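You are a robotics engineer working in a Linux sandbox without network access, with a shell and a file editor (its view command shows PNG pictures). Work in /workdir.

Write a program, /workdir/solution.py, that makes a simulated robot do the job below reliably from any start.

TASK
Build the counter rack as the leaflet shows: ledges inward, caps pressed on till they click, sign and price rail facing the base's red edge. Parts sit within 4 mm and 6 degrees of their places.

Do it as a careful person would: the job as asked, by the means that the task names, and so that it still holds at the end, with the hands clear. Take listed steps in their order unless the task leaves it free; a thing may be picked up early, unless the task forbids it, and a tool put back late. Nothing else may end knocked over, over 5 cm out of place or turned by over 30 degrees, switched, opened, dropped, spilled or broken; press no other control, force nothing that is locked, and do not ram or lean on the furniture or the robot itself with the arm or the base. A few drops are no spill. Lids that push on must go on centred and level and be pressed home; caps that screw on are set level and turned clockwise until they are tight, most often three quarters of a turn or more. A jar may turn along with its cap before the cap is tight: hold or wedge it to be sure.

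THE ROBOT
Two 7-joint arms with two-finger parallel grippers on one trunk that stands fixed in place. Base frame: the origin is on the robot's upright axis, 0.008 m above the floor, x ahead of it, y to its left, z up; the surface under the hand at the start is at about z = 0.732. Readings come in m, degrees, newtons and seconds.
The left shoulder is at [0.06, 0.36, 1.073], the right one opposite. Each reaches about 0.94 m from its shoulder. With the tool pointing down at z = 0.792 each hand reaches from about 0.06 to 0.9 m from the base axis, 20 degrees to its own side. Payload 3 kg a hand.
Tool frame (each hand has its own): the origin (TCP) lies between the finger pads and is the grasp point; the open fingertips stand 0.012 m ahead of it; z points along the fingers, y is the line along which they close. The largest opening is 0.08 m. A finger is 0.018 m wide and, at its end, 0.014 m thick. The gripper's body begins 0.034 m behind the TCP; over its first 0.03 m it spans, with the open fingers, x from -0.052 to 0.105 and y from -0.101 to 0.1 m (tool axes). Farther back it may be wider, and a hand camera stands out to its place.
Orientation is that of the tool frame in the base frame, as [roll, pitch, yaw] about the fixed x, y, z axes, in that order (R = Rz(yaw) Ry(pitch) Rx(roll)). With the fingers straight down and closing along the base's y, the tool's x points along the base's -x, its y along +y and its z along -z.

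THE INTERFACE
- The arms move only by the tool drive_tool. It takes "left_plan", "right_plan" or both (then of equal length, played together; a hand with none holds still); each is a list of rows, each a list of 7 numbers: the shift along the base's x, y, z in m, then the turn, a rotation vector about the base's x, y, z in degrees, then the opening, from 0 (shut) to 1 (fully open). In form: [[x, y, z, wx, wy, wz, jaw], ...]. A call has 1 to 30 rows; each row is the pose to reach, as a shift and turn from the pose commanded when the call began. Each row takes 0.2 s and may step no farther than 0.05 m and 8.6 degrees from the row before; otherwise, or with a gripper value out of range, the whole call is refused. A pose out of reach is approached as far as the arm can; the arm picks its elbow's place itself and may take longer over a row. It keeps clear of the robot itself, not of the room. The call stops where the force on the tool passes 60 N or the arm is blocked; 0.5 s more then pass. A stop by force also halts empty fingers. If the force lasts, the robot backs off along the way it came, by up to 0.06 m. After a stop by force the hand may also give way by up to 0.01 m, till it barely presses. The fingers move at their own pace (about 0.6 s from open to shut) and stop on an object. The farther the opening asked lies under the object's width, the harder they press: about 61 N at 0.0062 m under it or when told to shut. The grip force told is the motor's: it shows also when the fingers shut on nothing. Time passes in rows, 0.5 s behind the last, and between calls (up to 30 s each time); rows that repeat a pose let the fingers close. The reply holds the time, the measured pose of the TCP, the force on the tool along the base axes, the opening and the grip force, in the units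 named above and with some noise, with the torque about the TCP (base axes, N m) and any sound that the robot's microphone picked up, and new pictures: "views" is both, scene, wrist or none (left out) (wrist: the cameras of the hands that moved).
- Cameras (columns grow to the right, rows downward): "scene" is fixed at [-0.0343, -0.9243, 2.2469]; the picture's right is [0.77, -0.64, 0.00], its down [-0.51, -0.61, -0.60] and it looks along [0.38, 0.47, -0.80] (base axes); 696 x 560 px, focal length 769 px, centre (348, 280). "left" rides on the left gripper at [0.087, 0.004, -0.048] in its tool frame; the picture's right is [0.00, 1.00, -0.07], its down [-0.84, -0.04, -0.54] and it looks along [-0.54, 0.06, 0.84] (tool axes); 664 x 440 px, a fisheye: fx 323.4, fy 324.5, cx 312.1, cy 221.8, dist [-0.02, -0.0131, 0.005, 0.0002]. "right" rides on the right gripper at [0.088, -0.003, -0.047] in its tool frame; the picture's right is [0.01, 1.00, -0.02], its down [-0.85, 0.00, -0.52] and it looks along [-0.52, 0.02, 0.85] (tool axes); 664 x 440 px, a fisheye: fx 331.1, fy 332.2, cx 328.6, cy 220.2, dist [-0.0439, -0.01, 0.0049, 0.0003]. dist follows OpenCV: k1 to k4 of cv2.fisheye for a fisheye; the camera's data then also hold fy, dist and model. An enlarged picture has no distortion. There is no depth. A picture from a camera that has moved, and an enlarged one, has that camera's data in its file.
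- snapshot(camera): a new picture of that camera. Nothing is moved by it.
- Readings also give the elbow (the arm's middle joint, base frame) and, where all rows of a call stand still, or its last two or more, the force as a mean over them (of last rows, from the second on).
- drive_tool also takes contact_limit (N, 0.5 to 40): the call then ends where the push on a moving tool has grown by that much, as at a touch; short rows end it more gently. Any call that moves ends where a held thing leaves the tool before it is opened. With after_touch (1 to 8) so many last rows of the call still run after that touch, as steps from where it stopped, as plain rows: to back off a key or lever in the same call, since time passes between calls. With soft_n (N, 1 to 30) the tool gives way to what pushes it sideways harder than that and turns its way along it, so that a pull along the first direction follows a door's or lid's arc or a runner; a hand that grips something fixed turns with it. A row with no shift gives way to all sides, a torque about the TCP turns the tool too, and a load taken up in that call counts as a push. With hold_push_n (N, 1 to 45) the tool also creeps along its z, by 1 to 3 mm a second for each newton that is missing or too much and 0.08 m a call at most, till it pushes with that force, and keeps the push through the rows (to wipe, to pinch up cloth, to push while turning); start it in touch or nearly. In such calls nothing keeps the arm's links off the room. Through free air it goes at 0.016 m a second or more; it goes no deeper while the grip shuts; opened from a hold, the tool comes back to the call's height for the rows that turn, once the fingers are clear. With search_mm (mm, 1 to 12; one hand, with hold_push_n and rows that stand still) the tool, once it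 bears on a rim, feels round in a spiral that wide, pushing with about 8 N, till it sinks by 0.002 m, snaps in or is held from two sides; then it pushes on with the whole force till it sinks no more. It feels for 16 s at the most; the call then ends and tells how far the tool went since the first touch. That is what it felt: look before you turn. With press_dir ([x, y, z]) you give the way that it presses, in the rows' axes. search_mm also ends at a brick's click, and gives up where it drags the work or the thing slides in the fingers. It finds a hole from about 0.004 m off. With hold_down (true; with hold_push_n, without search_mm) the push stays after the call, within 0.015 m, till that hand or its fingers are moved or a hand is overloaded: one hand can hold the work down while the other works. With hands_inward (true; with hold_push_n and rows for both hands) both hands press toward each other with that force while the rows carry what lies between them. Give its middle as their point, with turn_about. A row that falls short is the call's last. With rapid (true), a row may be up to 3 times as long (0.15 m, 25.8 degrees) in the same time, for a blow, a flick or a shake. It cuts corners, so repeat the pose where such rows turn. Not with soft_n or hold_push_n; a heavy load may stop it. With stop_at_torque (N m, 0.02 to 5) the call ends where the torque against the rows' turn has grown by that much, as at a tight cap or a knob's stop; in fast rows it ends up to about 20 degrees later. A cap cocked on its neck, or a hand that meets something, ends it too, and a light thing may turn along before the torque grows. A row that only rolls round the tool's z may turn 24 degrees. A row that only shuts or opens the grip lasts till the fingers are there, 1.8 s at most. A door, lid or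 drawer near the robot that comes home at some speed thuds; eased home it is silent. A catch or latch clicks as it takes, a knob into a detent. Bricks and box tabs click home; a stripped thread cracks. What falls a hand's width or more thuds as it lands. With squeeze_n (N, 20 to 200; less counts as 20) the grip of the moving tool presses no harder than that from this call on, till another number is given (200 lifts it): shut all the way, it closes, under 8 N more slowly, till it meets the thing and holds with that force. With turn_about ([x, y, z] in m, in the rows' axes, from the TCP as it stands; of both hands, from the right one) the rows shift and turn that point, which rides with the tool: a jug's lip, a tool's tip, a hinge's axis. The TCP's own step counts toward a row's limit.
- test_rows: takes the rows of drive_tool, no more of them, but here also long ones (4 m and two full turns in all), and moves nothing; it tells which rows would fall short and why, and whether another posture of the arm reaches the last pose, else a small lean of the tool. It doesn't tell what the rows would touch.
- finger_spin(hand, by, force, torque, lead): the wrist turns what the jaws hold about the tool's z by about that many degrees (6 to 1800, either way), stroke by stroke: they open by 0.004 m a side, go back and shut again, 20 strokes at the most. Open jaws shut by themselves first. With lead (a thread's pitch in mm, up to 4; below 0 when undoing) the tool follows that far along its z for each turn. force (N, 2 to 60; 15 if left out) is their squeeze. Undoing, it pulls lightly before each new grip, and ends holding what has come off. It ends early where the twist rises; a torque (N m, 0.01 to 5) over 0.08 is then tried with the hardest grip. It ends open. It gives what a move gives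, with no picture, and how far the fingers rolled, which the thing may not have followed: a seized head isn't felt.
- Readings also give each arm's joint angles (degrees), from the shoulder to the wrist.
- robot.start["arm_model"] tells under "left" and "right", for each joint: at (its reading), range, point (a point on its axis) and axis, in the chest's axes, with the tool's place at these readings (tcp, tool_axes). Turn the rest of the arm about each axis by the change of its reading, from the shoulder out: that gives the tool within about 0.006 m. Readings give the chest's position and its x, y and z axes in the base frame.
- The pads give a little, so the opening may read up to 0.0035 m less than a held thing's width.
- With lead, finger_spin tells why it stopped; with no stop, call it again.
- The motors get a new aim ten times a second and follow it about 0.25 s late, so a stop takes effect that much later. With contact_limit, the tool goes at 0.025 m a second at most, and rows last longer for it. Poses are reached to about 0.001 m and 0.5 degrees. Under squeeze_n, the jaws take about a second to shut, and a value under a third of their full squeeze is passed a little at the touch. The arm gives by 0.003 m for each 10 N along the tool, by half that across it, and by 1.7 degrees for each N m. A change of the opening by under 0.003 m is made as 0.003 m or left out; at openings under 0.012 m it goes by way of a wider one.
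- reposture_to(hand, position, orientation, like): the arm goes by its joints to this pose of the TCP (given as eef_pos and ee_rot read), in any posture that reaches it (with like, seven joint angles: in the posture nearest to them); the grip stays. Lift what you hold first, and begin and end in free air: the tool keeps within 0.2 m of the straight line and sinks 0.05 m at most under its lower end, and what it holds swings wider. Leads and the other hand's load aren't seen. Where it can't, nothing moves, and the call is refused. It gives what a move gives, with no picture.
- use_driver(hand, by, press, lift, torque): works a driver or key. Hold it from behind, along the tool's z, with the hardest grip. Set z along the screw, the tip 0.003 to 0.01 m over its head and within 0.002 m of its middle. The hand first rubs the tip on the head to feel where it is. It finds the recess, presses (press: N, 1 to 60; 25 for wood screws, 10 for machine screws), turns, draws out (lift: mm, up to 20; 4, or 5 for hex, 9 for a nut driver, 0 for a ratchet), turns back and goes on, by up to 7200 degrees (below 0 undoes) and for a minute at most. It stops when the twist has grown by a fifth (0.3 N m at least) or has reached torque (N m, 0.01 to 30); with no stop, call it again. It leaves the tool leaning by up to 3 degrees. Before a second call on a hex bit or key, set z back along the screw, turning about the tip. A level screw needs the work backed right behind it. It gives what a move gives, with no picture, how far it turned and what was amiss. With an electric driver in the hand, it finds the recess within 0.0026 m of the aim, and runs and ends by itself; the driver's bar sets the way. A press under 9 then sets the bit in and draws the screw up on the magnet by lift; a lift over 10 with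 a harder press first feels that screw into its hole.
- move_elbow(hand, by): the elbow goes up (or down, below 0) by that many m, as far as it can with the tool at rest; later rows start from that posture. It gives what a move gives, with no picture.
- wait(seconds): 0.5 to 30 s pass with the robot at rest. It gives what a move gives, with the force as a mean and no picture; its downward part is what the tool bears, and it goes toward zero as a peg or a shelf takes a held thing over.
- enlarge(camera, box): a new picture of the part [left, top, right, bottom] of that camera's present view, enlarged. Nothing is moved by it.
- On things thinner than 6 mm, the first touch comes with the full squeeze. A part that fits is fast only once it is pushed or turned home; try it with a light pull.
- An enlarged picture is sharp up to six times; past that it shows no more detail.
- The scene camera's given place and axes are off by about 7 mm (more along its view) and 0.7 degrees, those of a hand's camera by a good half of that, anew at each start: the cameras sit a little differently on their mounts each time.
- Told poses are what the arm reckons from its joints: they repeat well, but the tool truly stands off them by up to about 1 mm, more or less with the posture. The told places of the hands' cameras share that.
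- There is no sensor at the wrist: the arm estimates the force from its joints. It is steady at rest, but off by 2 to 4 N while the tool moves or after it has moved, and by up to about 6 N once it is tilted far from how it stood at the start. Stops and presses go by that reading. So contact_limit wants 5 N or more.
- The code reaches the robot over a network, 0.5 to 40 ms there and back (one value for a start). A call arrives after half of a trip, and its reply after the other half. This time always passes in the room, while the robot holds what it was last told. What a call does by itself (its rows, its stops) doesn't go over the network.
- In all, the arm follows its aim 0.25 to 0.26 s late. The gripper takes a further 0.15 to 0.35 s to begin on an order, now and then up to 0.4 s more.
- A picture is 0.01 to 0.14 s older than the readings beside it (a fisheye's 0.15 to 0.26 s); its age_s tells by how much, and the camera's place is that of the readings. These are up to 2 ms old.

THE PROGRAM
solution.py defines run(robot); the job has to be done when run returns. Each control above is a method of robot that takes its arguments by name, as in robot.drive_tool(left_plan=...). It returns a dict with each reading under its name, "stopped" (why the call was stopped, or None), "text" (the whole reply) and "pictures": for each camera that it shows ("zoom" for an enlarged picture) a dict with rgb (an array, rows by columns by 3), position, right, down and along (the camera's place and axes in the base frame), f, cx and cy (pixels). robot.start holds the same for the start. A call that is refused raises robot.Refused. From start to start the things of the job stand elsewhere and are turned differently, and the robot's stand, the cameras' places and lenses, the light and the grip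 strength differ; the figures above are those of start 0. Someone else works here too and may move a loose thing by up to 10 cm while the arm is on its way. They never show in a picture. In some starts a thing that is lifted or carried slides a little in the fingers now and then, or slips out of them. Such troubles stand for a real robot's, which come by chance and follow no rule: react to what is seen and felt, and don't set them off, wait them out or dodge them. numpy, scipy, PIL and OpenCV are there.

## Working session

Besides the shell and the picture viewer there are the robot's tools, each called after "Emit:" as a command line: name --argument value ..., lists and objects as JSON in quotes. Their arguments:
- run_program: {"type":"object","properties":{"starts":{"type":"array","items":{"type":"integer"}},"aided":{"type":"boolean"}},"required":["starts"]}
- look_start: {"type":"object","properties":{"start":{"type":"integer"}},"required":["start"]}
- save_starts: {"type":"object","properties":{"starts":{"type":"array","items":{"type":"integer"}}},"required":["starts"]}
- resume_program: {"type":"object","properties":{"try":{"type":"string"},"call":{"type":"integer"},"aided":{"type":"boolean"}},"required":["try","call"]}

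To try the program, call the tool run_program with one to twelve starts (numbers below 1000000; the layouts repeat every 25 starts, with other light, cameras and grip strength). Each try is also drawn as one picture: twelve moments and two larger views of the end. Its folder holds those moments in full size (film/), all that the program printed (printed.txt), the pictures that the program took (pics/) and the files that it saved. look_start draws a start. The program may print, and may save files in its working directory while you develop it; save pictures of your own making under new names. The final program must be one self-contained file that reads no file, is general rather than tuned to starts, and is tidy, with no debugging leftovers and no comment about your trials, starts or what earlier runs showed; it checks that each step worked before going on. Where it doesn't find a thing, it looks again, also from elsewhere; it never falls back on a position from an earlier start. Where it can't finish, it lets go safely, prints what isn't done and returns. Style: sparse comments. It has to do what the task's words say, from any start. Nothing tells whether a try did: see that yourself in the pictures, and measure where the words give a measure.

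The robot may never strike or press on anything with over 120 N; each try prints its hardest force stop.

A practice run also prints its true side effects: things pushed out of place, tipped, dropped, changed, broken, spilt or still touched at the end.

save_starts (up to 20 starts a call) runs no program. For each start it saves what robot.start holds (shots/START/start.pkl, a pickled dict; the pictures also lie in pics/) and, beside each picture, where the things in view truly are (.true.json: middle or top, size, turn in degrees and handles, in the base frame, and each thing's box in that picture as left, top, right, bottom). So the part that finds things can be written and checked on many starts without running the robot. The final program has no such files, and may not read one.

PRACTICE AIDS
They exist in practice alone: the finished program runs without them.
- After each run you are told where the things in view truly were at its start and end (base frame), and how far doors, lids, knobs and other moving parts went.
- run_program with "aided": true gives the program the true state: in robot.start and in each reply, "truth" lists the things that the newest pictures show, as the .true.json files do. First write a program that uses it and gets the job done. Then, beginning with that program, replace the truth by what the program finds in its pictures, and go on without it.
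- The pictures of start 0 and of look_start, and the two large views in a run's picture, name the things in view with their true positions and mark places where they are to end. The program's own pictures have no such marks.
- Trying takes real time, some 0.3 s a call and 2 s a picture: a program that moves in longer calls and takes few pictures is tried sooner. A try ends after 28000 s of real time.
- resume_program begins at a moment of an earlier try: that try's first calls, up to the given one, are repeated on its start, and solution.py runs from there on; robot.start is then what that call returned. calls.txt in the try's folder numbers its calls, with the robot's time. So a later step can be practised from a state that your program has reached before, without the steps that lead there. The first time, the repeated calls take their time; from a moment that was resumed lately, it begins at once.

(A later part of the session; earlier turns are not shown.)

```bash
cd /workdir && cat src/e_plan* src/f_rack*
```

```text
# ---------------------------------------------------------------- planning

AMPLE = 25 * MM
MISSED = 3


class Bench:
    """The top's height, and its sides as rows of outward normal and distance."""

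    def __init__(self, level, sides):
        self.level, self.sides = level, np.array(sides)

    def margin(self, points):
        """How far inside the top's edges the points are."""
        return (self.sides[:, 2] - points[..., :2] @ self.sides[:, :2].T).min(-1)


class Room:
    """What a hand and its load have to keep clear of."""

    def __init__(self, things, bench=None):
        cloud = np.concatenate([[-EZ], *(thing.world(thing.kind.skin) for thing in things)])
        self.cloud, self.bench = np.ascontiguousarray(cloud[np.argsort(cloud[:, 2])].T), bench

    def near(self, corners, margin=AMPLE):
        low, high = corners.min(0) - margin, corners.max(0) + margin
        x, y, _ = above = self.cloud[:, np.searchsorted(self.cloud[2], low[2]):]
        return above[:, (x > low[0]) & (x < high[0]) & (y > low[1]) & (y < high[1])].T

    def gap(self, thing):
        corners = thing.corners
        points = self.near(corners)
        nearest = thing.kind.gaps(thing.local(points)).min() if len(points) else AMPLE
        return min(nearest, corners[:, 2].min() - self.bench.level if self.bench else AMPLE, AMPLE)

    def finger_gap(self, tool, width):
        return min(map(self.gap, fingers(tool, width)))

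    def hand_gap(self, arm, tool):
        return min(map(self.gap, [Thing(arm.body, tool), *arm.limbs(tool)]))

    def arm_gap(self, arm, tool):
        """The least gap of the arm and its load; the bench's edge counts as a wall for the load's middle."""
        gap = min(self.hand_gap(arm, tool), self.finger_gap(tool, max(arm.jaw, arm.width)))
        if arm.held:
            load = arm.held.moved(tool @ arm.grip)
            gap = min(gap, self.gap(load), max(self.bench.margin(load.centre), 0) + 7 * MM)
        return gap

    def hazard(self, arm, tools):
        """For each two poses: how much of the way between them the load is so near the edge that it could topple off."""
        if not arm.held:
            return 0
        middles = np.array([arm.held.moved(T @ arm.grip).centre for T in tools])
        margins = self.bench.margin(np.linspace(middles[:, None], middles, 7))
        return ramp(margins, 0.08 + 0.55 * np.ptp(arm.held.corners[:, 2]), 0).mean(0)

    def route(self, arm, start, goal):
        """Corner poses of a short, clear way to the goal, or None."""
        ends = [(T, self.arm_gap(arm, T) - 1.5 * MM) for T in (start, goal)]
        limit = max(1.0, *arm.strain([start, goal]) + 0.02)
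        nodes = [start, goal]
        for T, up in itertools.product((start, goal), (0, 0.04, 0.08, 0.12, 0.17, 0.23, 0.3)):
            inward = unit((arm.shoulder - T[:3, 3]) * (1, 1, 0))
            ways = (0, 0), (0.05 * inward, 0), (0.14 * inward, 0), (0.07 * EX, 0), (0, 25)
            if not up or T[2, 3] + up < self.bench.level + 0.46:
                nodes += [pose(turn(np.cross(EZ, inward), lean)[:3, :3] @ T[:3, :3], T[:3, 3] + up * EZ + aside)
                          for aside, lean in ways[not up:]]
        nodes = np.array(nodes)
        marks = np.hstack([nodes[:, :3, 3], 0.2 * nodes[:, :3, 2]])
        costs = np.linalg.norm(marks[:, None] - marks, axis=2) * (1 + 15 * self.hazard(arm, nodes)) + 0.02

        @functools.cache
        def clear(i, j, margin):
            poses = arm.between(nodes[i], nodes[j], 0.015, 5)
            return arm.strain(poses).max() <= limit and all(
                self.arm_gap(arm, T) >= min(margin, *(gap + 10 * margin * apart(T, end)[0] for end, gap in ends))
                for T in poses[::3] + poses[1::3] + poses[2::3])

        for margin in (20 * MM, 6 * MM, min(6 * MM, *(gap for _, gap in ends))):
            free = [k < 2 or clear(k, k, margin) for k in range(len(nodes))]
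            lengths = np.outer(free, free) * costs
            while (before := dijkstra(lengths, indices=0, return_predecessors=True)[1])[1] >= 0:
                legs = [(before[1], 1)]
                while legs[0][0]:
                    legs.insert(0, (before[legs[0][0]], legs[0][0]))
                blocked = next((leg for leg in legs if not clear(*leg, margin)), None)
                if not blocked:
                    return [nodes[j] for _, j in legs]
                lengths[blocked] = 0
        return None


# tool: where the tool goes, in the thing's frame. grip: the thing in the tool's frame once the pads have squared it.
Grasp = namedtuple("Grasp", "tool grip width cost")


@functools.cache
def grasps_for(kind, scale):
    grasps = []

    def add(x, y, z, yaws, width, pitches, cost=0.0, roll=0):
        for yaw, pitch in itertools.product(yaws, pitches):
            at = np.array([x, y, z]) * MM * scale
            tool, squared = (tool_pose(at, yaw, pitch, k) @ shift(z=-7 * MM) for k in (roll, 0))
            beyond_view = apply(inv(squared), kind.corners * scale)[:, 0].max() > 0.082
            grasps.append(Grasp(tool, inv(squared), width * MM * scale,
                                cost + abs(x + y) / 80 + (abs(pitch) + 3 * abs(roll)) / 40 + 1.5 * beyond_view))

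    if kind in (LONG, SHORT):
        spots = range(-96, 97, 12) if kind is LONG else (0, *(side * x for x in range(16, 50, 3) for side in (-1, 1)))
        for x, (z, cost) in itertools.product(spots, ((14, 0), (19, 0.4), (22, 1), (24, 2))):
            add(x, 0, z, (0, 180), 5, range(-30, 31, 10 if kind is LONG else 5), cost)
        for x, roll in itertools.product(np.linspace(-0.8, 0.8, 9) * kind.high[0] / MM, (-24, -16, -8, 8, 16, 24)):
            add(x, 0, 21, (0, 180), 5, range(-30, 31, 10), 2, roll)
    elif kind is POST:
        for z, cost in ((160, 0), (163, 0.3)):
            add(0, 0, z, QUARTERS, 18, range(-45, 46, 5), cost)
        for z in (25, 85):
            add(0, 0, z, QUARTERS, 18, (-120, -90, 90, 120), 8)
    elif kind is BOARD:
        for y in (-20, 0, 20):
            add(0, y, 22, (90, 270), 12, range(-30, 31, 10))
    elif kind is CAP:
        for z, cost in ((8.5, 0), (11, 0.3)):
            add(0, 0, z, QUARTERS, 23.2, range(-50, 51, 5), cost)
    elif kind is BASE:
        for i, j in CORNERS:
            add(70 * i, 115 * j, 27, [-90 * j], 26.6, range(-20, 11, 10))
    else:
        middle, size = (k(kind.pieces[0], axis=0) / MM for k in (np.mean, np.ptp))
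        top = middle[2] + size[2] / 2
        for x, roll in itertools.product(range(-70, 71, 14), range(-24, 25, 4)):
            for depth, cost in ((3, 0), (0.5, 1.5)) if roll or kind is RAIL else [(10, 0)]:
                add(x, middle[1], top - depth, (0, 180), size[1], range(-30, 31, 10), cost, roll)
    return grasps


def square_grasps(kind, scale):
    return [grasp for grasp in grasps_for(kind, scale) if np.allclose(grasp.tool, inv(grasp.grip))]


def lying_grasps(thing):
    """Grasps from above, across a thing that lies in any way."""
    spans, axes, grasps = np.ptp(thing.kind.pieces[0], axis=0), thing.pose[:3, :3].T, []
    end = spans.max() * thing.scale / 2 - 3 * MM
    spots = np.linspace(-end, end, 2 * int(end / 0.012) + 1) if end > 0.012 else [0]
    for axis in axes[(spans > 0.6 * spans.max()) & (np.abs(axes[:, 2]) < 0.9)]:
        level = unit(np.cross(EZ, axis))
        own = max([*axes, *-axes], key=lambda other: other @ level)
        for across in [level] if own @ level > 0.995 else [level, own]:
            frame = inv(thing.pose) @ pose(np.column_stack([axis, across, np.cross(axis, across)]), thing.centre)
            pieces = [apply(inv(frame), piece * thing.scale) for piece in thing.kind.pieces]
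            for x, lift in itertools.product(spots, (1.1 * MM, 6.2 * MM, 9 * MM)):
                near, between = ([piece for piece in pieces if piece[:, 0].min() - k < x < piece[:, 0].max() + k]
                                 for k in (11.5 * MM, 3 * MM))
                tips = np.concatenate(near)[:, 2].min() + lift
                _, y, z = np.concatenate([piece for piece in near if piece[:, 2].max() > tips - MM] or near).T
                bite, width = min(z[y < y.min() + MM].max(), z[y > y.max() - MM].max()) - tips, np.ptp(y)
                for yaw, pitch in itertools.product((0, 180), range(-45, 46, 15)):
                    cos, sin = np.abs(turn(EZ, pitch)[:2, 0])
                    at = x, y.min() + width / 2, tips + (5 * cos + 9 * sin) * MM
                    tool = frame @ tool_pose(at, yaw, pitch) @ shift(z=-7 * MM)
                    cost = abs(x) / 0.08 + (abs(x) == end) + 2 * sin + (own @ across < 0.98)
                    cost += 1.7 * crowding(bite - 2 * MM * sin, 0, 9 * MM)
                    if cost < np.inf and width < 0.074 and len(between) == len(near):
                        grasps.append(Grasp(tool, inv(tool), width, cost))
    return grasps


def all_grasps(thing):
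    return grasps_for(thing.kind, thing.scale) + (lying_grasps(thing) if tilt_of(thing.pose) > 8 else [])


def hooks(thing, direction, width=0.0, asides=(0, -0.025, 0.025, -0.05, 0.05, -0.075, 0.075)):
    """Tool poses with the fingertips behind a thing's top, or failing that pressed on it, to slide it in a direction."""
    heading, found = np.degrees(np.arctan2(direction[1], direction[0])), []
    frame = upright(*thing.centre, heading)
    points = apply(inv(frame), thing.world(thing.kind.skin))
    for aside in asides:
        if not points[:, 1].min() < aside < points[:, 1].max():
            continue
        x, _, z = points[np.abs(points[:, 1] - aside) < 0.018].T / MM
        edge = x[z > z.max() - 1.5].min()
        spots = [(edge - 3.5, z.max(), depth, cost) for depth, cost in ((9, 0), (5, 1), (3, 2.5))]
        spots += [(k, z[np.abs(x - k) < 10].max() - 3, 0, 3.5) for k in np.arange(x.min() + 6, x.max(), 12)]
        for (along, up, depth, cost), yaw, lean, camera in itertools.product(
                spots, range(-30, 31, 15), range(0, 61, 10), (0, 180)):
            face = tool_pose((along * MM, aside, up * MM), yaw, lean)
            tool = inv(thing.pose) @ frame @ face @ shift(9 * MM, 0, (depth - 12) * MM) @ turn(EZ, camera)
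            cost += (aside / 0.035) ** 2 + lean / 30 + abs(yaw) * (0.03 + 4 * width)
            found.append(Grasp(tool, inv(tool), width, cost))
    return found


def shoves(base, side):
    """Tool poses with the spread fingertips slanting against the base's left (1) or right (-1) edge."""
    edge = np.array([0, side * (140 * base.scale + 3.5), 11 * base.scale]) * MM
    tools = [tool_pose(edge - x * EX, -90 * side, -lean) @ turn(EZ, 180) @ shift(z=-12 * MM)
             for x in (0, 0.015, 0.03) for lean in range(45, 56, 2)]
    return [Grasp(tool, inv(tool), 0.06, -100 * tool[0, 3]) for tool in tools]


def from_above(grasp):
    """Whether a hand with this grasp can stand the thing upright."""
    return grasp.grip[2, 2] < -0.6 and abs(grasp.grip[1, 2]) < 0.4


def undercuts(kind, grasp):
    """Whether a finger lies under a part of the upright thing, so that the hand can't leave it upward."""
    return abs(grasp.grip[1, 2]) > 0.5 or kind is POST and grasp.tool[2, 3] < (TIERS[1] + 3) * MM


def hover(thing, grasp, by):
    """The tool's pose so far above a grasp, in line with the faces that it grips."""
    across = thing.pose[:3, :3] @ grasp.grip[1, :3]
    return pose(at=by * unit(EZ - across[2] * across)) @ thing.pose @ grasp.tool


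def opening(width, wide=False):
    return min(width + (13 if wide else 8) * MM, 0.08)


def crowding(gap, least, enough):
    """What a gap costs: nothing if it is enough, and no end under the least."""
    return np.inf if gap < least else 3 * max(0, (enough - gap) / (enough - least)) ** 2


def filled_in(way, step=12 * MM):
    """Poses all along a way that doesn't turn."""
    return np.concatenate([np.linspace(A, B, int(apart(A, B)[0] / step) + 2) for A, B in zip(way, way[1:])])


def carrying(grasps, way):
    """For each grasp, the tool's poses that bring the thing along a way."""
    return np.array(way)[None] @ inv([grasp.grip for grasp in grasps])[:, None]


class Station:
    """The tool's way to a place for each grasp, and what each grasp costs there."""

    def __init__(self, room, arm, grasps, tools, leeway=0.0):
        self.room, self.arm, self.grasps, self.tools, self.leeway = room, arm, grasps, np.array(tools), leeway
        strain = arm.strain(self.tools).reshape(len(grasps), -1).max(1)
        self.effort = np.where(strain < 0.95 + 30 * leeway, 2 * strain ** 3, np.inf)
        for miss in arm.misses:
            self.shun(miss, MISSED)
        self.crowding = functools.cache(self.crowding)

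    def shun(self, tool, cost):
        """Adds a cost to the grasps that end near this pose."""
        self.effort[np.all(np.abs(self.tools[:, -1] - tool) < (0.2, 0.2, 0.2, 0.015), axis=(1, 2))] += cost

    def crowding(self, k):
        hand, tips = self.room.hand_gap(self.arm, self.tools[k, -1]), AMPLE
        for tool in filled_in(self.tools[k, ::-1]):
            hand = min(hand, self.room.gap(Thing(self.arm.body, tool)))
            tips = min(tips, self.room.finger_gap(tool, opening(self.grasps[k].width)))
            cost = crowding(hand + self.leeway, 1.5 * MM, 8 * MM) + crowding(tips + self.leeway, 0.8 * MM, 3 * MM)
            if cost == np.inf:
                break
        return cost


class Meeting:
    """Where one hand can pass its load to the other, and what each of the taker's grasps costs there."""

    ATTITUDES = Rotation.random(1200, random_state=1).as_matrix()

    def __init__(self, spots, giver, hold, taker, grasps):
        self.giver, self.hold, self.taker, self.grasps = giver, hold, taker, grasps
        self.effort, self.hand = np.zeros(len(grasps)), Room(giver.hand_parts(inv(hold.grip), opening(hold.width)))
        places = np.array([pose(R) for R in self.ATTITUDES])
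        places = np.concatenate([pose(at=spot) @ places for spot, _ in spots])
        cost = np.repeat([cost for _, cost in spots], len(self.ATTITUDES)) + self.unease(giver, places @ inv(hold.grip))
        self.places, self.cost = places[cost < np.inf], cost[cost < np.inf]
        self.crowding = functools.cache(self.crowding)

    @staticmethod
    def unease(arm, tools):
        strain, (_, sideways, upward) = arm.strain(tools), tools[:, :3, 2].T
        cost = strain + (1 + upward) ** 2 + 0.5 * (1 + arm.side * sideways)
        return np.where((strain < 0.5) & (upward < 0.15), cost, np.inf)

    def ranked(self, grasp):
        cost = self.cost + self.unease(self.taker, self.places @ inv(grasp.grip))
        return [(cost[n], self.places[n]) for n in np.argsort(cost)[:150] if cost[n] < np.inf]

    def crowding(self, k):
        grasp = self.grasps[k]
        taken = Room(self.taker.hand_parts(inv(grasp.grip), grasp.width))
        gaps = []
        for (room, arm, hold), back in itertools.product(((self.hand, self.taker, grasp), (taken, self.giver, self.hold)),
                                                         (0, 0.015, 0.03, 0.05)):
            gaps.append([room.gap(part) for part in arm.hand_parts(inv(hold.grip) @ shift(z=-back), opening(hold.width))])
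            hand, *tips = np.min(gaps, axis=0)
            cost = crowding(hand, 12 * MM, AMPLE) + crowding(min(tips), 1.5 * MM, 20 * MM)
            if cost == np.inf:
                return cost
        return cost + min([cost for cost, _ in self.ranked(grasp)], default=np.inf)


def best_grasp(*stations):
    """Cost and the grasp that serves all the stations best; None if no grasp does."""
    grasps = stations[0].grasps
    floor = sum(station.effort for station in stations) + [grasp.cost for grasp in grasps]
    best = np.inf, None
    for k in np.argsort(floor):
        cost = floor[k]
        if cost >= best[0]:
            break
        for station in stations:
            cost += station.crowding(k) if cost < best[0] else 0
        if cost < best[0]:
            best = cost, grasps[k]
    return best


# ---------------------------------------------------------------- the rack

SIDES = ("right", "rear", "left", "front")


class Seat:
    """A part's place in the rack. The way in is given as (outward, upward) in mm, and ends where it is let go."""

    def __init__(self, name, kind, place, steps):
        self.name, self.kind, self.place, self.steps = name, kind, place, steps
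        self.thing, self.tilt = None, 0.0

    def way(self, symmetry):
        return [self.place() @ shift(0, -out * MM, up * MM) @ symmetry for out, up in self.steps]

    def nearest(self, thing):
        return min((self.place() @ symmetry for symmetry in self.kind.symmetries), key=lambda T: apart(T, thing.pose)[1])

    def holds(self, thing):
        place = thing.moved(self.nearest(thing))
        return np.linalg.norm(thing.centre - place.centre) < 3.5 * MM and apart(thing.pose, place.pose)[1] < 6


class Rack:
    """The leaflet's steps, each a list of seats that are filled from one kind of part."""

    def __init__(self, base):
        self.base, fill = base, functools.partial
        way = [(0, 60), (0, 36), (0, 0)]
        self.posts = [Seat(f"post {k + 1}", POST, fill(base.frame, 70 * i, 115 * j, 12, 90 * k), way)
                      for k, (i, j) in enumerate(CORNERS)]
        self.steps = [self.posts]
        # Between the short sides' posts the hand gets only just deep enough to start a beam in its pockets.
        shy = np.interp(base.scale, (0.97, 1.02), (8, 11))
        for tier, height in zip(("lower", "upper"), TIERS):
            beams = []
            for k, side in enumerate(SIDES):
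                kind, out, drop = (LONG, 16, 0) if k % 2 else (SHORT, 35, shy)
                way = [(out, 150), (out, 23), (0, 23), (0, drop)] if tier == "lower" else [(0, 65), (0, 42), (0, 0)]
                beams.append(Seat(f"{tier} {side} beam", kind, fill(self.beam_place, k, height), way))
            way = [(0, up) for up in ((150, 130, 108, 18, 0) if tier == "lower" else (60, 39, 0))]
            self.steps += [beams[0::2], beams[1::2], [Seat(f"{tier} board", BOARD, fill(self.board_place, height), way)]]
        way = [(0, 45), (0, 19), (0, 0)]
        self.carriers, (self.top_board,) = self.steps[-2:]
        self.steps += [[Seat(f"cap {k + 1}", CAP, fill(self.place_on, post, 166), [(0, 45), (0, 14), (0, 0)])
                        for k, post in enumerate(self.posts)],
                       [Seat("sign", SIGN, fill(self.place_on, beams[1], 11.6, 180), way)],
                       [Seat("price rail", RAIL, fill(self.place_on, beams[3], 11.6), way)]]
        self.seats = sum(self.steps, [])
        self.sign = self.seats[-2]

    @staticmethod
    def place_on(seat, height, yaw=0):
        return seat.thing.frame(z=height, yaw=yaw)

    def beam_place(self, k, height):
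        a, b = (self.place_on(self.posts[n % 4], height + 20)[:3, 3] for n in (k, k + 1))
        return upright(*(a + b)[:2] / 2, self.base.frame(z=12 + height)[2, 3], np.degrees(np.arctan2(*(b - a)[1::-1])))

    def board_place(self, height):
        rear, front = (self.beam_place(k, height + 3) for k in (1, 3))
        return upright(*(rear + front)[:3, 3] / 2, yaw_of(rear) + wrap(yaw_of(front) - yaw_of(rear), 180) / 2)

    @property
    def things(self):
        return [self.base, *(seat.thing for seat in self.seats if seat.thing)]

    @property
    def corners(self):
        return np.concatenate([thing.corners for thing in self.things])

    def open_seats(self):
        """The empty seats of the first step that is not complete."""
        return next(filter(None, ([seat for seat in step if not seat.thing] for step in self.steps)), [])

    def bears_nothing(self, seat):
        """Whether no later step rests on the seat's part."""
        step = next(k for k, step in enumerate(self.steps) if seat in step)
        return seat.kind in (CAP, SIGN) or not any(later.thing for later in sum(self.steps[step + 1:], []))

    def track(self, views, others, slack=3 * MM):
        """Fits the rack as one body; returns how well the views bear it out."""
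        frame = self.things[:5]
        motion = fit_together(views, frame, np.array([1, 1, 0, 0, 0, 0.5]) * slack / MM, others, slack, self.base.pose)
        for thing in self.things[5:]:
            thing.pose = motion @ thing.pose
        return support(views, frame, others)

    def register(self, view, others):
        """Corrects the aim of a distant camera by the rack that it shows."""
        copies = [thing.moved(thing.pose) for thing in self.things]
        others = [other for other in others if other not in self.things] + copies[5:]
        view.pose = inv(fit_together([view], copies[:5], (0, 0, 0, 0.2, 0.2, 0), others, 3 * MM, view.pose)) @ view.pose

    def take_up_play(self, views, others):
        """Fits how the posts lean in their sockets and the top beams in their pockets."""
        for seat in self.posts:
            if seat.thing:
                fit_pose(views, seat.thing, (0, 0, 0, 0.2, 0.2, 0.4), others, 2 * MM, seat.thing.frame(z=15))
        # The board on their ledges tips the beams inward as far as the pockets allow.
        for seat in self.carriers if self.top_board.thing else []:
            seat.thing.pose = seat.place() @ shift(z=5 * MM) @ turn(EX, -3.5) @ shift(z=-5 * MM)
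            fit_pose(views, seat.thing, (0.5, 0.5, 0, 0, 0, 0.1), others, 2 * MM)


def finished_rack(base):
    rack = Rack(base)
    for seat in rack.seats:
        seat.thing = Thing(seat.kind, seat.place(), base.scale)
    return rack
```

```bash
cd /workdir && cat src/h_handle*
```

```text
# ---------------------------------------------------------------- handling

DRAWN = 36 * MM


class Fitter(Cell):
    """Takes, passes, sets down and mounts parts."""

    def __init__(self, robot):
        super().__init__(robot)
        self.reserved, self.planned = [], []
        self.ways_to_free = [self.uncover, self.draw_clear]

    def source(self, arm, thing, grasps, room=None):
        tools = [[hover(thing, grasp, by) for by in (0.04, 0)] for grasp in grasps]
        return Station(room or self.room(), arm, grasps, tools)

    def targets(self, arm, grasps, seats, leeway=0.0):
        room, barred = self.room(), [undercuts(seats[0].kind, grasp) for grasp in grasps]
        for seat, symmetry in itertools.product(seats, seats[0].kind.symmetries):
            target = Station(room, arm, grasps, carrying(grasps, seat.way(symmetry)), leeway)
            target.effort[np.flatnonzero(barred)] = np.inf
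            yield target, seat, symmetry

    def look_again(self, arm, thing, within):
        """Makes sure that the thing still stands as the plan took it to."""
        expected = thing.pose
        if not self.confirm([self.glance(arm, thing.corners)], thing):
            thing.lost = True
            raise Trouble(f"a {thing.kind.name} is not where it was")
        if np.any(np.greater(apart(thing.pose, expected), (within, within / MM))):
            raise Trouble(f"a {thing.kind.name} stands otherwise than it seemed")

    def seize(self, arm, thing, grasp):
        """Shuts the fingers on the thing, after a last look at it."""
        with arm.attempt(hover(thing, grasp, 0)):
            self.travel(arm, hover(thing, grasp, 0.04))
            self.look_again(arm, thing, 6 * MM)
            roomy = self.room().finger_gap(hover(thing, grasp, 2 * MM), opening(grasp.width, True)) > 2.9 * MM
            arm.jaw = opening(grasp.width, roomy)
            arm.go(hover(thing, grasp, 0.024))
            arm.trim(0.7 * MM)
            if arm.reaches(hover(thing, grasp, -0.8 * MM * (tilt_of(thing.pose) > 8)), 5 * MM):
                arm.set_jaw(0.0)
                print('   width %.1f %.1f'%(arm.width*1e3,grasp.width*1e3))  #D
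                if max(MM, 0.6 * grasp.width - 3 * MM) < arm.width < grasp.width + 4.5 * MM:
                    return
                arm.set_jaw(opening(max(grasp.width, arm.width)))
            thing.lost = True
            arm.go(hover(thing, grasp, 0.04))
            raise Trouble(f"the fingers missed a {thing.kind.name}")

    def way_out(self, arm, lift):
        """Tool poses that lift what was just seized, after drawing it out from under anything that overhangs it."""
        room = self.room()

        def least_gap(*moves):
            way = filled_in([pose(at=move) @ arm.aim for move in moves], 5 * MM)
            return min(room.arm_gap(arm, T) for T in way)

        if not arm.held.in_stand and least_gap(0.3 * lift, lift, lift + 0.06 * EZ) < 0:
            for length, up, yaw in itertools.product(np.arange(0.01, 0.16, 0.015), (0.1, 0.4), range(0, 360, 20)):
                out = length * turn(EZ, yaw)[:3, 0]
                moves = up * lift, up * lift + out, lift + out
                if least_gap(*moves[:2]) > -0.5 * MM and least_gap(0.4 * lift + out, 0.2 * EZ + out) > 6 * MM:
                    return [pose(at=move) @ arm.aim for move in moves]
        return [pose(at=lift) @ arm.aim]

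    def take(self, arm, thing, grasp):
        print('take',thing.kind.name,arm.hand,thing.centre,round(tilt_of(thing.pose)),grasp.tool[:3,3]*1e3,grasp.tool[:3,2])  #D
        self.seize(arm, thing, grasp)
        thing.taken_from = thing.pose
        lift = (hover(thing, grasp, 0.035) - hover(thing, grasp, 0))[:3, 3]
        arm.take_hold(thing, grasp)
        # A leaning grip swings the thing's foot aside, and its stand with it: bring both back first.
        swung = (thing.pose - thing.taken_from)[:3, 3] * (1, 1, 0)
        if np.linalg.norm(swung) > 3 * MM:
            arm.go(pose(at=-swung) @ arm.aim, step=5 * MM)
        arm.go(*self.way_out(arm, lift), step=8 * MM)
        if tilt_of(thing.taken_from) > 8:
            self.check_grip(arm, [self.glance(arm, thing.corners)], rolled=True)

    def rake(self, arm, thing, move, riders, grasps):
        """Draws a thing along with the fingertips, and with it the riders; False if the hand has no room for it."""
        way = [raised(thing.pose, 0.05), thing.pose, pose(at=move + 3.5 * MM * unit(move)) @ thing.pose]
        _, hook = best_grasp(Station(self.room(thing), arm, grasps, carrying(grasps, way[:2])),
                             Station(self.room(*riders), arm, grasps, carrying(grasps, way[1:])))
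        if not hook:
            return False
        ((above, hooked, drawn),) = carrying([hook], way)
        print('rake',thing.kind.name,move*1e3,hooked[:3,3],hooked[:3,2],hooked[:3,0],round(hook.cost,1))  #D
        with arm.attempt(hooked):
            arm.open_wide()
            self.travel(arm, above)
            self.look_again(arm, thing, 3 * MM)
            arm.set_jaw(opening(hook.width))
            arm.trim()
            arm.reaches(hooked)
            if apart(arm.pose, hooked)[0] < 7 * MM:
                arm.go(hooked)
                arm.reaches(drawn, 2 * MM, 35 if thing.kind is BASE else 18)
                for rider in riders:
                    rider.pose = pose(at=move) @ rider.pose
            arm.go(pose(at=-2 * MM * unit(move)) @ arm.aim, raised(arm.aim, 0.05), step=0.012)
            self.look_again(arm, thing, 0.015)
        return True

    def can_slide(self, thing, move):
        room = Room(self.besides(*self.riders(thing)))
        way = filled_in([raised(thing.pose, 2 * MM), pose(at=move + 2 * MM * EZ) @ thing.pose], 4 * MM)
        gaps = [room.gap(thing.moved(T)) for T in way]
        return min(gaps) >= min(gaps[0] - 0.5 * MM, 2 * MM) and self.bench.margin(thing.centre + move) > 0.02

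    def draw_clear(self, thing):
        """Draws a thing that no hand can take to where one can, or else toward open bench; False if there is no way to."""
        arm, grasps = self.nearer_arm(thing.centre), all_grasps(thing)

        def drawback(move):
            drawn = thing.moved(pose(at=move) @ thing.pose)
            cost, _ = best_grasp(self.source(arm, drawn, grasps, self.room(thing, parts=[drawn])))
            along = abs(unit(move) @ thing.pose[:3, :3] @ thing.kind.length)
            askew = along * np.sqrt(abs(1 - along ** 2))
            return min(cost, 14) + 8 * askew + 40 * np.linalg.norm((arm.shoulder + 0.62 * EX - drawn.centre)[:2])

        moves = [length * turn(EZ, yaw)[:3, 0] for length in (0.07, 0.04, 0.02) for yaw in range(0, 360, 15)]
        return any(self.rake(arm, thing, move, [thing], hooks(thing, move))
                   for move in sorted((move for move in moves if self.can_slide(thing, move)), key=drawback))

    def uncover(self, thing):
        """Pushes the rack a little aside from a thing that has fallen behind it; False if there is no way to."""
        base, nearer = self.rack.base, self.nearer_arm(thing.centre)
        behind, aside, _ = base.local(thing.centre)
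        for arm in (nearer, self.other(nearer)) if behind > 0.08 and abs(aside) < 0.2 else []:
            away = -arm.side * base.pose[:3, 1]
            if -0.02 < (base.centre - self.planned[0].centre) @ away < 0.14 and self.can_slide(base, 0.06 * away):
                if self.rake(arm, base, 0.06 * away, self.rack.things, shoves(base, arm.side)):
                    return True
        return False

    def work_free(self, thing):
        """Makes room to take a thing, by turns in either way; False if there is none."""
        self.ways_to_free.reverse()
        return any(way(thing) for way in self.ways_to_free)

    def draw_stand(self):
        """Draws the stand of the sign a little nearer, by the price rail in it; False if it can come no nearer."""
        riders = [thing for thing in self.things if thing.kind is SIGN_STAND or thing.kind is not POST and thing.in_stand]
        room = Room(self.besides(*riders))
        for rail in (thing for thing in riders if thing.kind is RAIL):
            arm = self.nearer_arm(rail.centre)
            inward = unit(rail.pose[:3, 1] * rail.local(arm.shoulder)[1] * (1, 1, 0))
            for length in np.arange(DRAWN - (rail.pose - rail.home)[:3, 3] @ inward, 0.012, -4 * MM):
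                if all(room.gap(rider.moved(pose(at=length * inward) @ rider.pose)) > 3 * MM for rider in riders):
                    return self.rake(arm, rail, length * inward, riders, hooks(rail, inward, 0.045, [0]))
        return False

    def check_grip(self, arm, views, rolled=False):
        """Measures how the thing sits between the fingers; True if it has slid."""
        thing, tool, others = arm.held, arm.pose, self.besides(arm.held)
        play, corners = 0.4 * len(views) ** 2, thing.corners
        worth, best = best_fit(views, [thing.moved(thing.pose)], 3 * (play, 0.25), others, 2.5 * MM, tool)
        each = [support([view], [best], others) for view in views]
        if min(each) < 0.8:
            guesses = [thing.moved(tool @ shift(x * MM, 0, z * MM) @ turn(EY, pitch) @ arm.grip)
                       for x, z, pitch in itertools.product((-6, 0, 6), (0, 5), range(-15, 16, 5))]
            if rolled:
                guesses += [thing.turned(thing.kind.length, roll) for roll in range(-60, 61, 15)]
            play = 3 if rolled else 0.25
            for guess in guesses:
                fit_pose(views, guess, (4, play, 4, 2 * play, 4, play), others, 4 * MM, tool)
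            slid_worth, slid = likeliest(views, [best, *filter(arm.pinches, guesses)], others)
            gains = np.subtract([support([view], [slid], others) for view in views], each)
            if slid_worth > worth + 0.1: print('   slid',round(worth,2),round(slid_worth,2),gains)  #D
            if slid_worth > worth + 0.1 and gains.mean() > 0.08 and gains[0] > (0.05 if thing.kind is CAP else -0.05):
                worth, best = slid_worth, slid
        D=inv(tool)@best.pose@inv(arm.grip);print('   grip %.2f'%worth,np.array(each),D[:3,3]*1e3,np.degrees(rotvec(D[:3,:3])))  #D
        if worth > CLEAR:
            arm.grip, thing.pose = inv(tool) @ best.pose, best.pose
        return np.abs(thing.corners - corners).max() > 2 * MM

    def line_up(self, arm):
        """Measures the rack against the hand, and returns the pictures."""
        near, far = self.watch(arm, np.vstack([self.rack.corners, arm.held.corners]))
        before=self.rack.base.pose;aim=far.pose  #D
        worth = self.rack.track([near], self.things, 2.5 * MM)
        self.rack.register(far, self.things)
        print('   track %.2f %.2f'%(worth,support([far],self.rack.things[:5],self.things)),(self.rack.base.pose-before)[:2,3]*1e3,round(apart(self.rack.base.pose,before)[1],2),round(apart(aim,far.pose)[1],2))  #D
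        if max(worth, support([far], self.rack.things[:5], self.things)) < CLEAR:
            raise Trouble("the rack has moved")
        self.rack.take_up_play([near, far], self.things)
        return [near, far]

    def advance(self, arm, seat, symmetry, k, passed):
        """Lines the held thing up and brings it along one leg of the seat's way."""
        beside, between = (k == n and seat.steps[1][0] > 0 for n in (1, 2))
        for nudge in (0, 1.5, -1.5) if beside else (0, 0):
            views = self.line_up(arm)
            if not between and self.check_grip(arm, views) and beside:
                # Down here the posts hide too much of a beam to tell how it has slid.
                arm.go(passed[0])
                self.check_grip(arm, self.line_up(arm))
            (tools,) = carrying([arm.hold], seat.way(shift(x=nudge * MM) @ symmetry))
            if not best_grasp(Station(self.room(), arm, [arm.hold], [tools], (1.5 + abs(nudge) + between) * MM))[1]:
                raise Trouble(f"the {seat.name} has shifted in the fingers")
            arm.go(tools[k])
            arm.trim(0.4 * MM if beside else 0.6 * MM)
            passed[k:], force = [tools[k]], arm.force
            # The force reading drifts, so a first touch may be false.
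            arrived = arm.reaches(tools[k + 1]) or arm.reaches(tools[k + 1])
            if not arrived: print('   touch',k,nudge,arm.force,(arm.pose-tools[k+1])[:3,3]*1e3)  #D
            D=inv(seat.way(symmetry)[k+1])@arm.held.pose;print('   leg',k,D[:3,3]*1e3,np.degrees(rotvec(D[:3,:3])),arm.force)  #D
            if arrived and not (beside and np.linalg.norm((arm.force - force)[:2]) > 7):
                arm.grip = arm.grip @ shift(x=-nudge * MM)
                return
            arm.go(tools[k], step=0.012)
        raise Trouble(f"the {seat.name} does not go in")

    def press_home(self, arm):
        """Presses down, harder and harder, till a click is heard; False if it jams instead."""
        top = arm.aim
        for _ in range(23):
            sunk = (top - arm.pose)[2, 3]
            if arm.heard_click or arm.force[2] > 52 or sunk > 8 * MM or arm.drive([raised(arm.aim, -2.5 * MM)]):
                break
        print('   pressed',arm.heard_click,arm.force,(top-arm.pose)[2,3]*1e3)  #D
        arm.go(raised(top, min(0.5 * MM - sunk, 0)), step=6 * MM)
        return arm.heard_click or sunk > 4 * MM

    def press_with_tips(self, arm, cap):
        """Presses on the middle of a cap that has slid in the grip, with the lowest edge of the shut fingers."""
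        edge = 9 * MM * np.clip(10 * arm.aim[2, 0], -1, 1)
        tool = pose(arm.aim[:3, :3], cap.frame(z=17)[:3, 3]) @ shift(edge, 0, -12 * MM)
        arm.set_jaw(0.0)
        arm.go(raised(tool, 0.012))
        if arm.reaches(tool, 2 * MM):
            self.press_home(arm)
        arm.go(raised(tool, 0.04))
        arm.open_wide()

    def mount(self, arm, seat, symmetry):
        thing, passed = arm.held, []
        print('mount',seat.name,arm.hand)  #D
        (tools,) = carrying([arm.hold], seat.way(symmetry))
        with arm.attempt(tools[-1]):
            self.travel(arm, tools[0])
            arm.heard = ""
            try:
                for k in range(len(tools) - 1):
                    self.advance(arm, seat, symmetry, k, passed)
                if thing.kind is CAP and not self.press_home(arm):
                    raise Trouble(f"the {seat.name} jams")
                arm.let_go()
                seat.thing, thing.pose = thing, seat.place() @ symmetry
            finally:
                arm.go(*passed[::-1], step=0.012)
        if thing.kind is CAP and not arm.heard_click:
            seat.thing, thing.lost = None, True
            self.press_with_tips(arm, thing)
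            if not arm.heard_click:
                raise Trouble(f"the {seat.name} does not click")
            seat.thing, thing.lost = thing, False
        near, far = self.watch(arm, self.rack.corners)
        self.rack.register(far, self.things)
        if not self.check_seat([near, far], seat):
            raise Trouble(f"the {seat.name} may not sit right")

    def straighten(self, seat):
        """Pushes a sign that has tipped forward on its beam back with one finger, and lets it settle slowly."""
        grasps, room = square_grasps(seat.kind, self.scale), self.room(seat.thing)
        way = [seat.place() @ shift(0, y * MM, z * MM) for y, z in ((0, 45), (0, 0), (13.5, 0), (5.5, 0))]
        _, grasp, arm = min(((*best_grasp(Station(room, arm, grasps, carrying(grasps, way), MM)), arm)
                             for arm in self.arms), key=first)
        if not grasp:
            raise Trouble(f"no hand reaches the {seat.name}")
        ((above, around, pushed, eased),) = carrying([grasp], way)
        print('straighten',arm.hand,grasp.tool[:3,3]*1e3)  #D
        with arm.attempt(eased):
            arm.jaw = grasp.width + 16 * MM
            self.travel(arm, above)
            arm.trim()
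            if arm.reaches(around):
                arm.reaches(pushed, MM)
                arm.go(eased, step=0.3 * MM)
            arm.go(around, above, step=6 * MM)

    def meeting_spots(self):
        """Points in the air over the bench for passing things, each with a cost."""
        base, spots = self.rack.base, []
        for x, y, z in itertools.product((0.56, 0.64), (-0.24, -0.12, 0, 0.12, 0.24), (0.2, 0.33)):
            spot = np.array([x, y, self.bench.level + z])
            over_rack = np.all(np.abs(base.local(spot)[:2]) < (0.14, 0.19))
            if self.bench.margin(spot) > 0.05 and (z > 0.3 or not over_rack):
                spots.append((spot, over_rack + z))
        return spots

    def plan_passing(self, giver, hold, seats):
        """Cost, the other hand's grasp and where they can meet; a grasp that can mount the thing comes first."""
        taker = self.other(giver)
        grasps = square_grasps(seats[0].kind, self.scale)
        meeting = Meeting(self.meeting_spots(), giver, hold, taker, grasps)
        cost, grasp = min((best_grasp(target, meeting) for target, _, _ in self.targets(taker, grasps, seats)), key=first)
        if not grasp:
            cost, grasp = best_grasp(meeting)
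            cost += 10
        return cost, grasp, meeting

    def pass_over(self, giver, seats):
        """Passes the held thing to the other hand; False if the hands have no way to meet."""
        taker, thing, room = self.other(giver), giver.held, self.room()
        _, grasp, meeting = self.plan_passing(giver, giver.hold, seats)
        for _, place in meeting.ranked(grasp) if grasp else []:
            tools = place @ inv(giver.grip), place @ grasp.tool
            if (room.arm_gap(giver, tools[0]) >= AMPLE and room.arm_gap(taker, tools[1]) >= AMPLE
                    and Room(giver.limbs(tools[0])).hand_gap(taker, tools[1]) >= AMPLE
                    and Room(taker.limbs(tools[1])).hand_gap(giver, tools[0]) >= AMPLE):
                break
        else:
            return False
        print('pass',place[:3,3],tools[0][:3,2],tools[1][:3,2],grasp.tool[:3,3]*1e3)  #D
        self.park(taker)
        self.follow(giver, tools[0])
        taker.jaw = opening(grasp.width, True)
        self.follow(taker, tools[1] @ shift(z=-0.05))
        self.check_grip(giver, self.look_together(giver, thing.corners), rolled=True)
        tool = thing.pose @ grasp.tool
        taker.go(tool @ shift(z=-0.03))
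        taker.trim()
        if taker.reaches(tool):
            taker.set_jaw(0.0)
        print('   width %.1f %.1f'%(taker.width*1e3,grasp.width*1e3),taker.force)  #D
        leaver = taker
        if not taker.jaw and abs(taker.width - grasp.width) < 3 * MM:
            taker.take_hold(thing, grasp)
            leaver = giver
        leaver.let_go()
        leaver.go(leaver.aim @ shift(z=-0.05), step=0.012)
        self.park(leaver)
        if leaver is taker:
            giver.balks += 2
            raise Trouble(f"the other hand missed the {thing.kind.name}")
        return True

    def free_places(self, thing, attitude, clearance):
        """Poses for the thing on bare bench, those close to other things and to the thing itself first."""
        chart = Chart(*IN_REACH, 2 * MM)
        free = np.ones(chart.shape, np.uint8)
        for points in [*self.reserved, *(other.corners for other in self.besides(thing))]:
            cv2.fillConvexPoly(free, cv2.convexHull(np.int32(chart.pixel(points).round())), 0)
        space = ndimage.distance_transform_edt(np.pad(free, 1))[1:-1, 1:-1] * chart.step
        space = np.float32(np.minimum(space, self.bench.margin(chart.xy)))
        spots, places, costs = chart.xy[::4, ::4], [], []
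        spots = spots[space[::4, ::4] >= min(clearance, space[::4, ::4].max())]
        for yaw in range(0, 360, 15):
            T = turn(EZ, yaw) @ pose(attitude)
            outline = thing.moved(T).world(np.vstack([thing.kind.skin[::25], thing.kind.corners]))
            gaps = sample(space, chart.pixel(spots[:, None] + outline[:, :2]))
            cost = 6 * gaps.mean(1) + np.linalg.norm(spots - thing.pose[:2, 3], axis=1) + 3e-4 * apart(T, thing.pose)[1]
            cost += 0.5 * ramp(self.bench.margin(spots), 0.09, 0.02) ** 2
            bare = gaps.min(1) > clearance
            places += [pose(T[:3, :3], (*spot, self.bench.level - outline[:, 2].min())) for spot in spots[bare]]
            costs += list(cost[bare])
        return np.reshape(places, (-1, 4, 4))[np.argsort(costs)]

    def handy_places(self, arm, thing, hold, attitude, clearances=(0.021,)):
        """The free places where the hand can set the thing down, and take it again once the rack stands."""
        room = self.room(thing, parts=self.planned)
        for clearance in clearances:
            places = self.free_places(thing, attitude, clearance)
            tools = np.stack([raised(places, 0.04), places], axis=1) @ inv(hold.grip)
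            reach = np.linalg.norm(places[:, :2, 3] - arm.shoulder[:2], axis=1)
            easy = np.flatnonzero((reach < 0.77) & (arm.strain(tools[:, 1]) < 0.9))
            if len(easy):
                bare = Station(Room([], self.bench), arm, [hold], tools[easy[:1]], 2 * MM).crowding(0)
                for k in sorted(easy[::len(easy) // 3000 + 1], key=lambda k: reach[k] > 0.7) if bare < np.inf else []:
                    if best_grasp(Station(room, arm, [hold], tools[[k]], 2 * MM * (bare > 0)))[0] < hold.cost + bare + 3:
                        yield places[k]

    def set_down(self, arm, place):
        thing = arm.held
        print('set down',thing.kind.name,place[:2,3],round(tilt_of(place)))  #D
        with arm.attempt(place @ inv(arm.grip)):
            self.travel(arm, raised(place, 0.04) @ inv(arm.grip))
        self.check_grip(arm, [self.glance(arm, thing.corners)])
        arm.reaches(raised(place, 6 * MM) @ inv(arm.grip), 5 * MM)
        arm.reaches(raised(place, -0.5 * MM) @ inv(arm.grip), 2 * MM)
        arm.let_go()
        arm.go(raised(arm.aim, 0.04), step=0.012)
        thing.pose = place
        if not self.confirm([self.glance(arm, thing.corners)], thing):
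            thing.lost = True
            raise Trouble(f"a {thing.kind.name} did not stay as it was set down")
```

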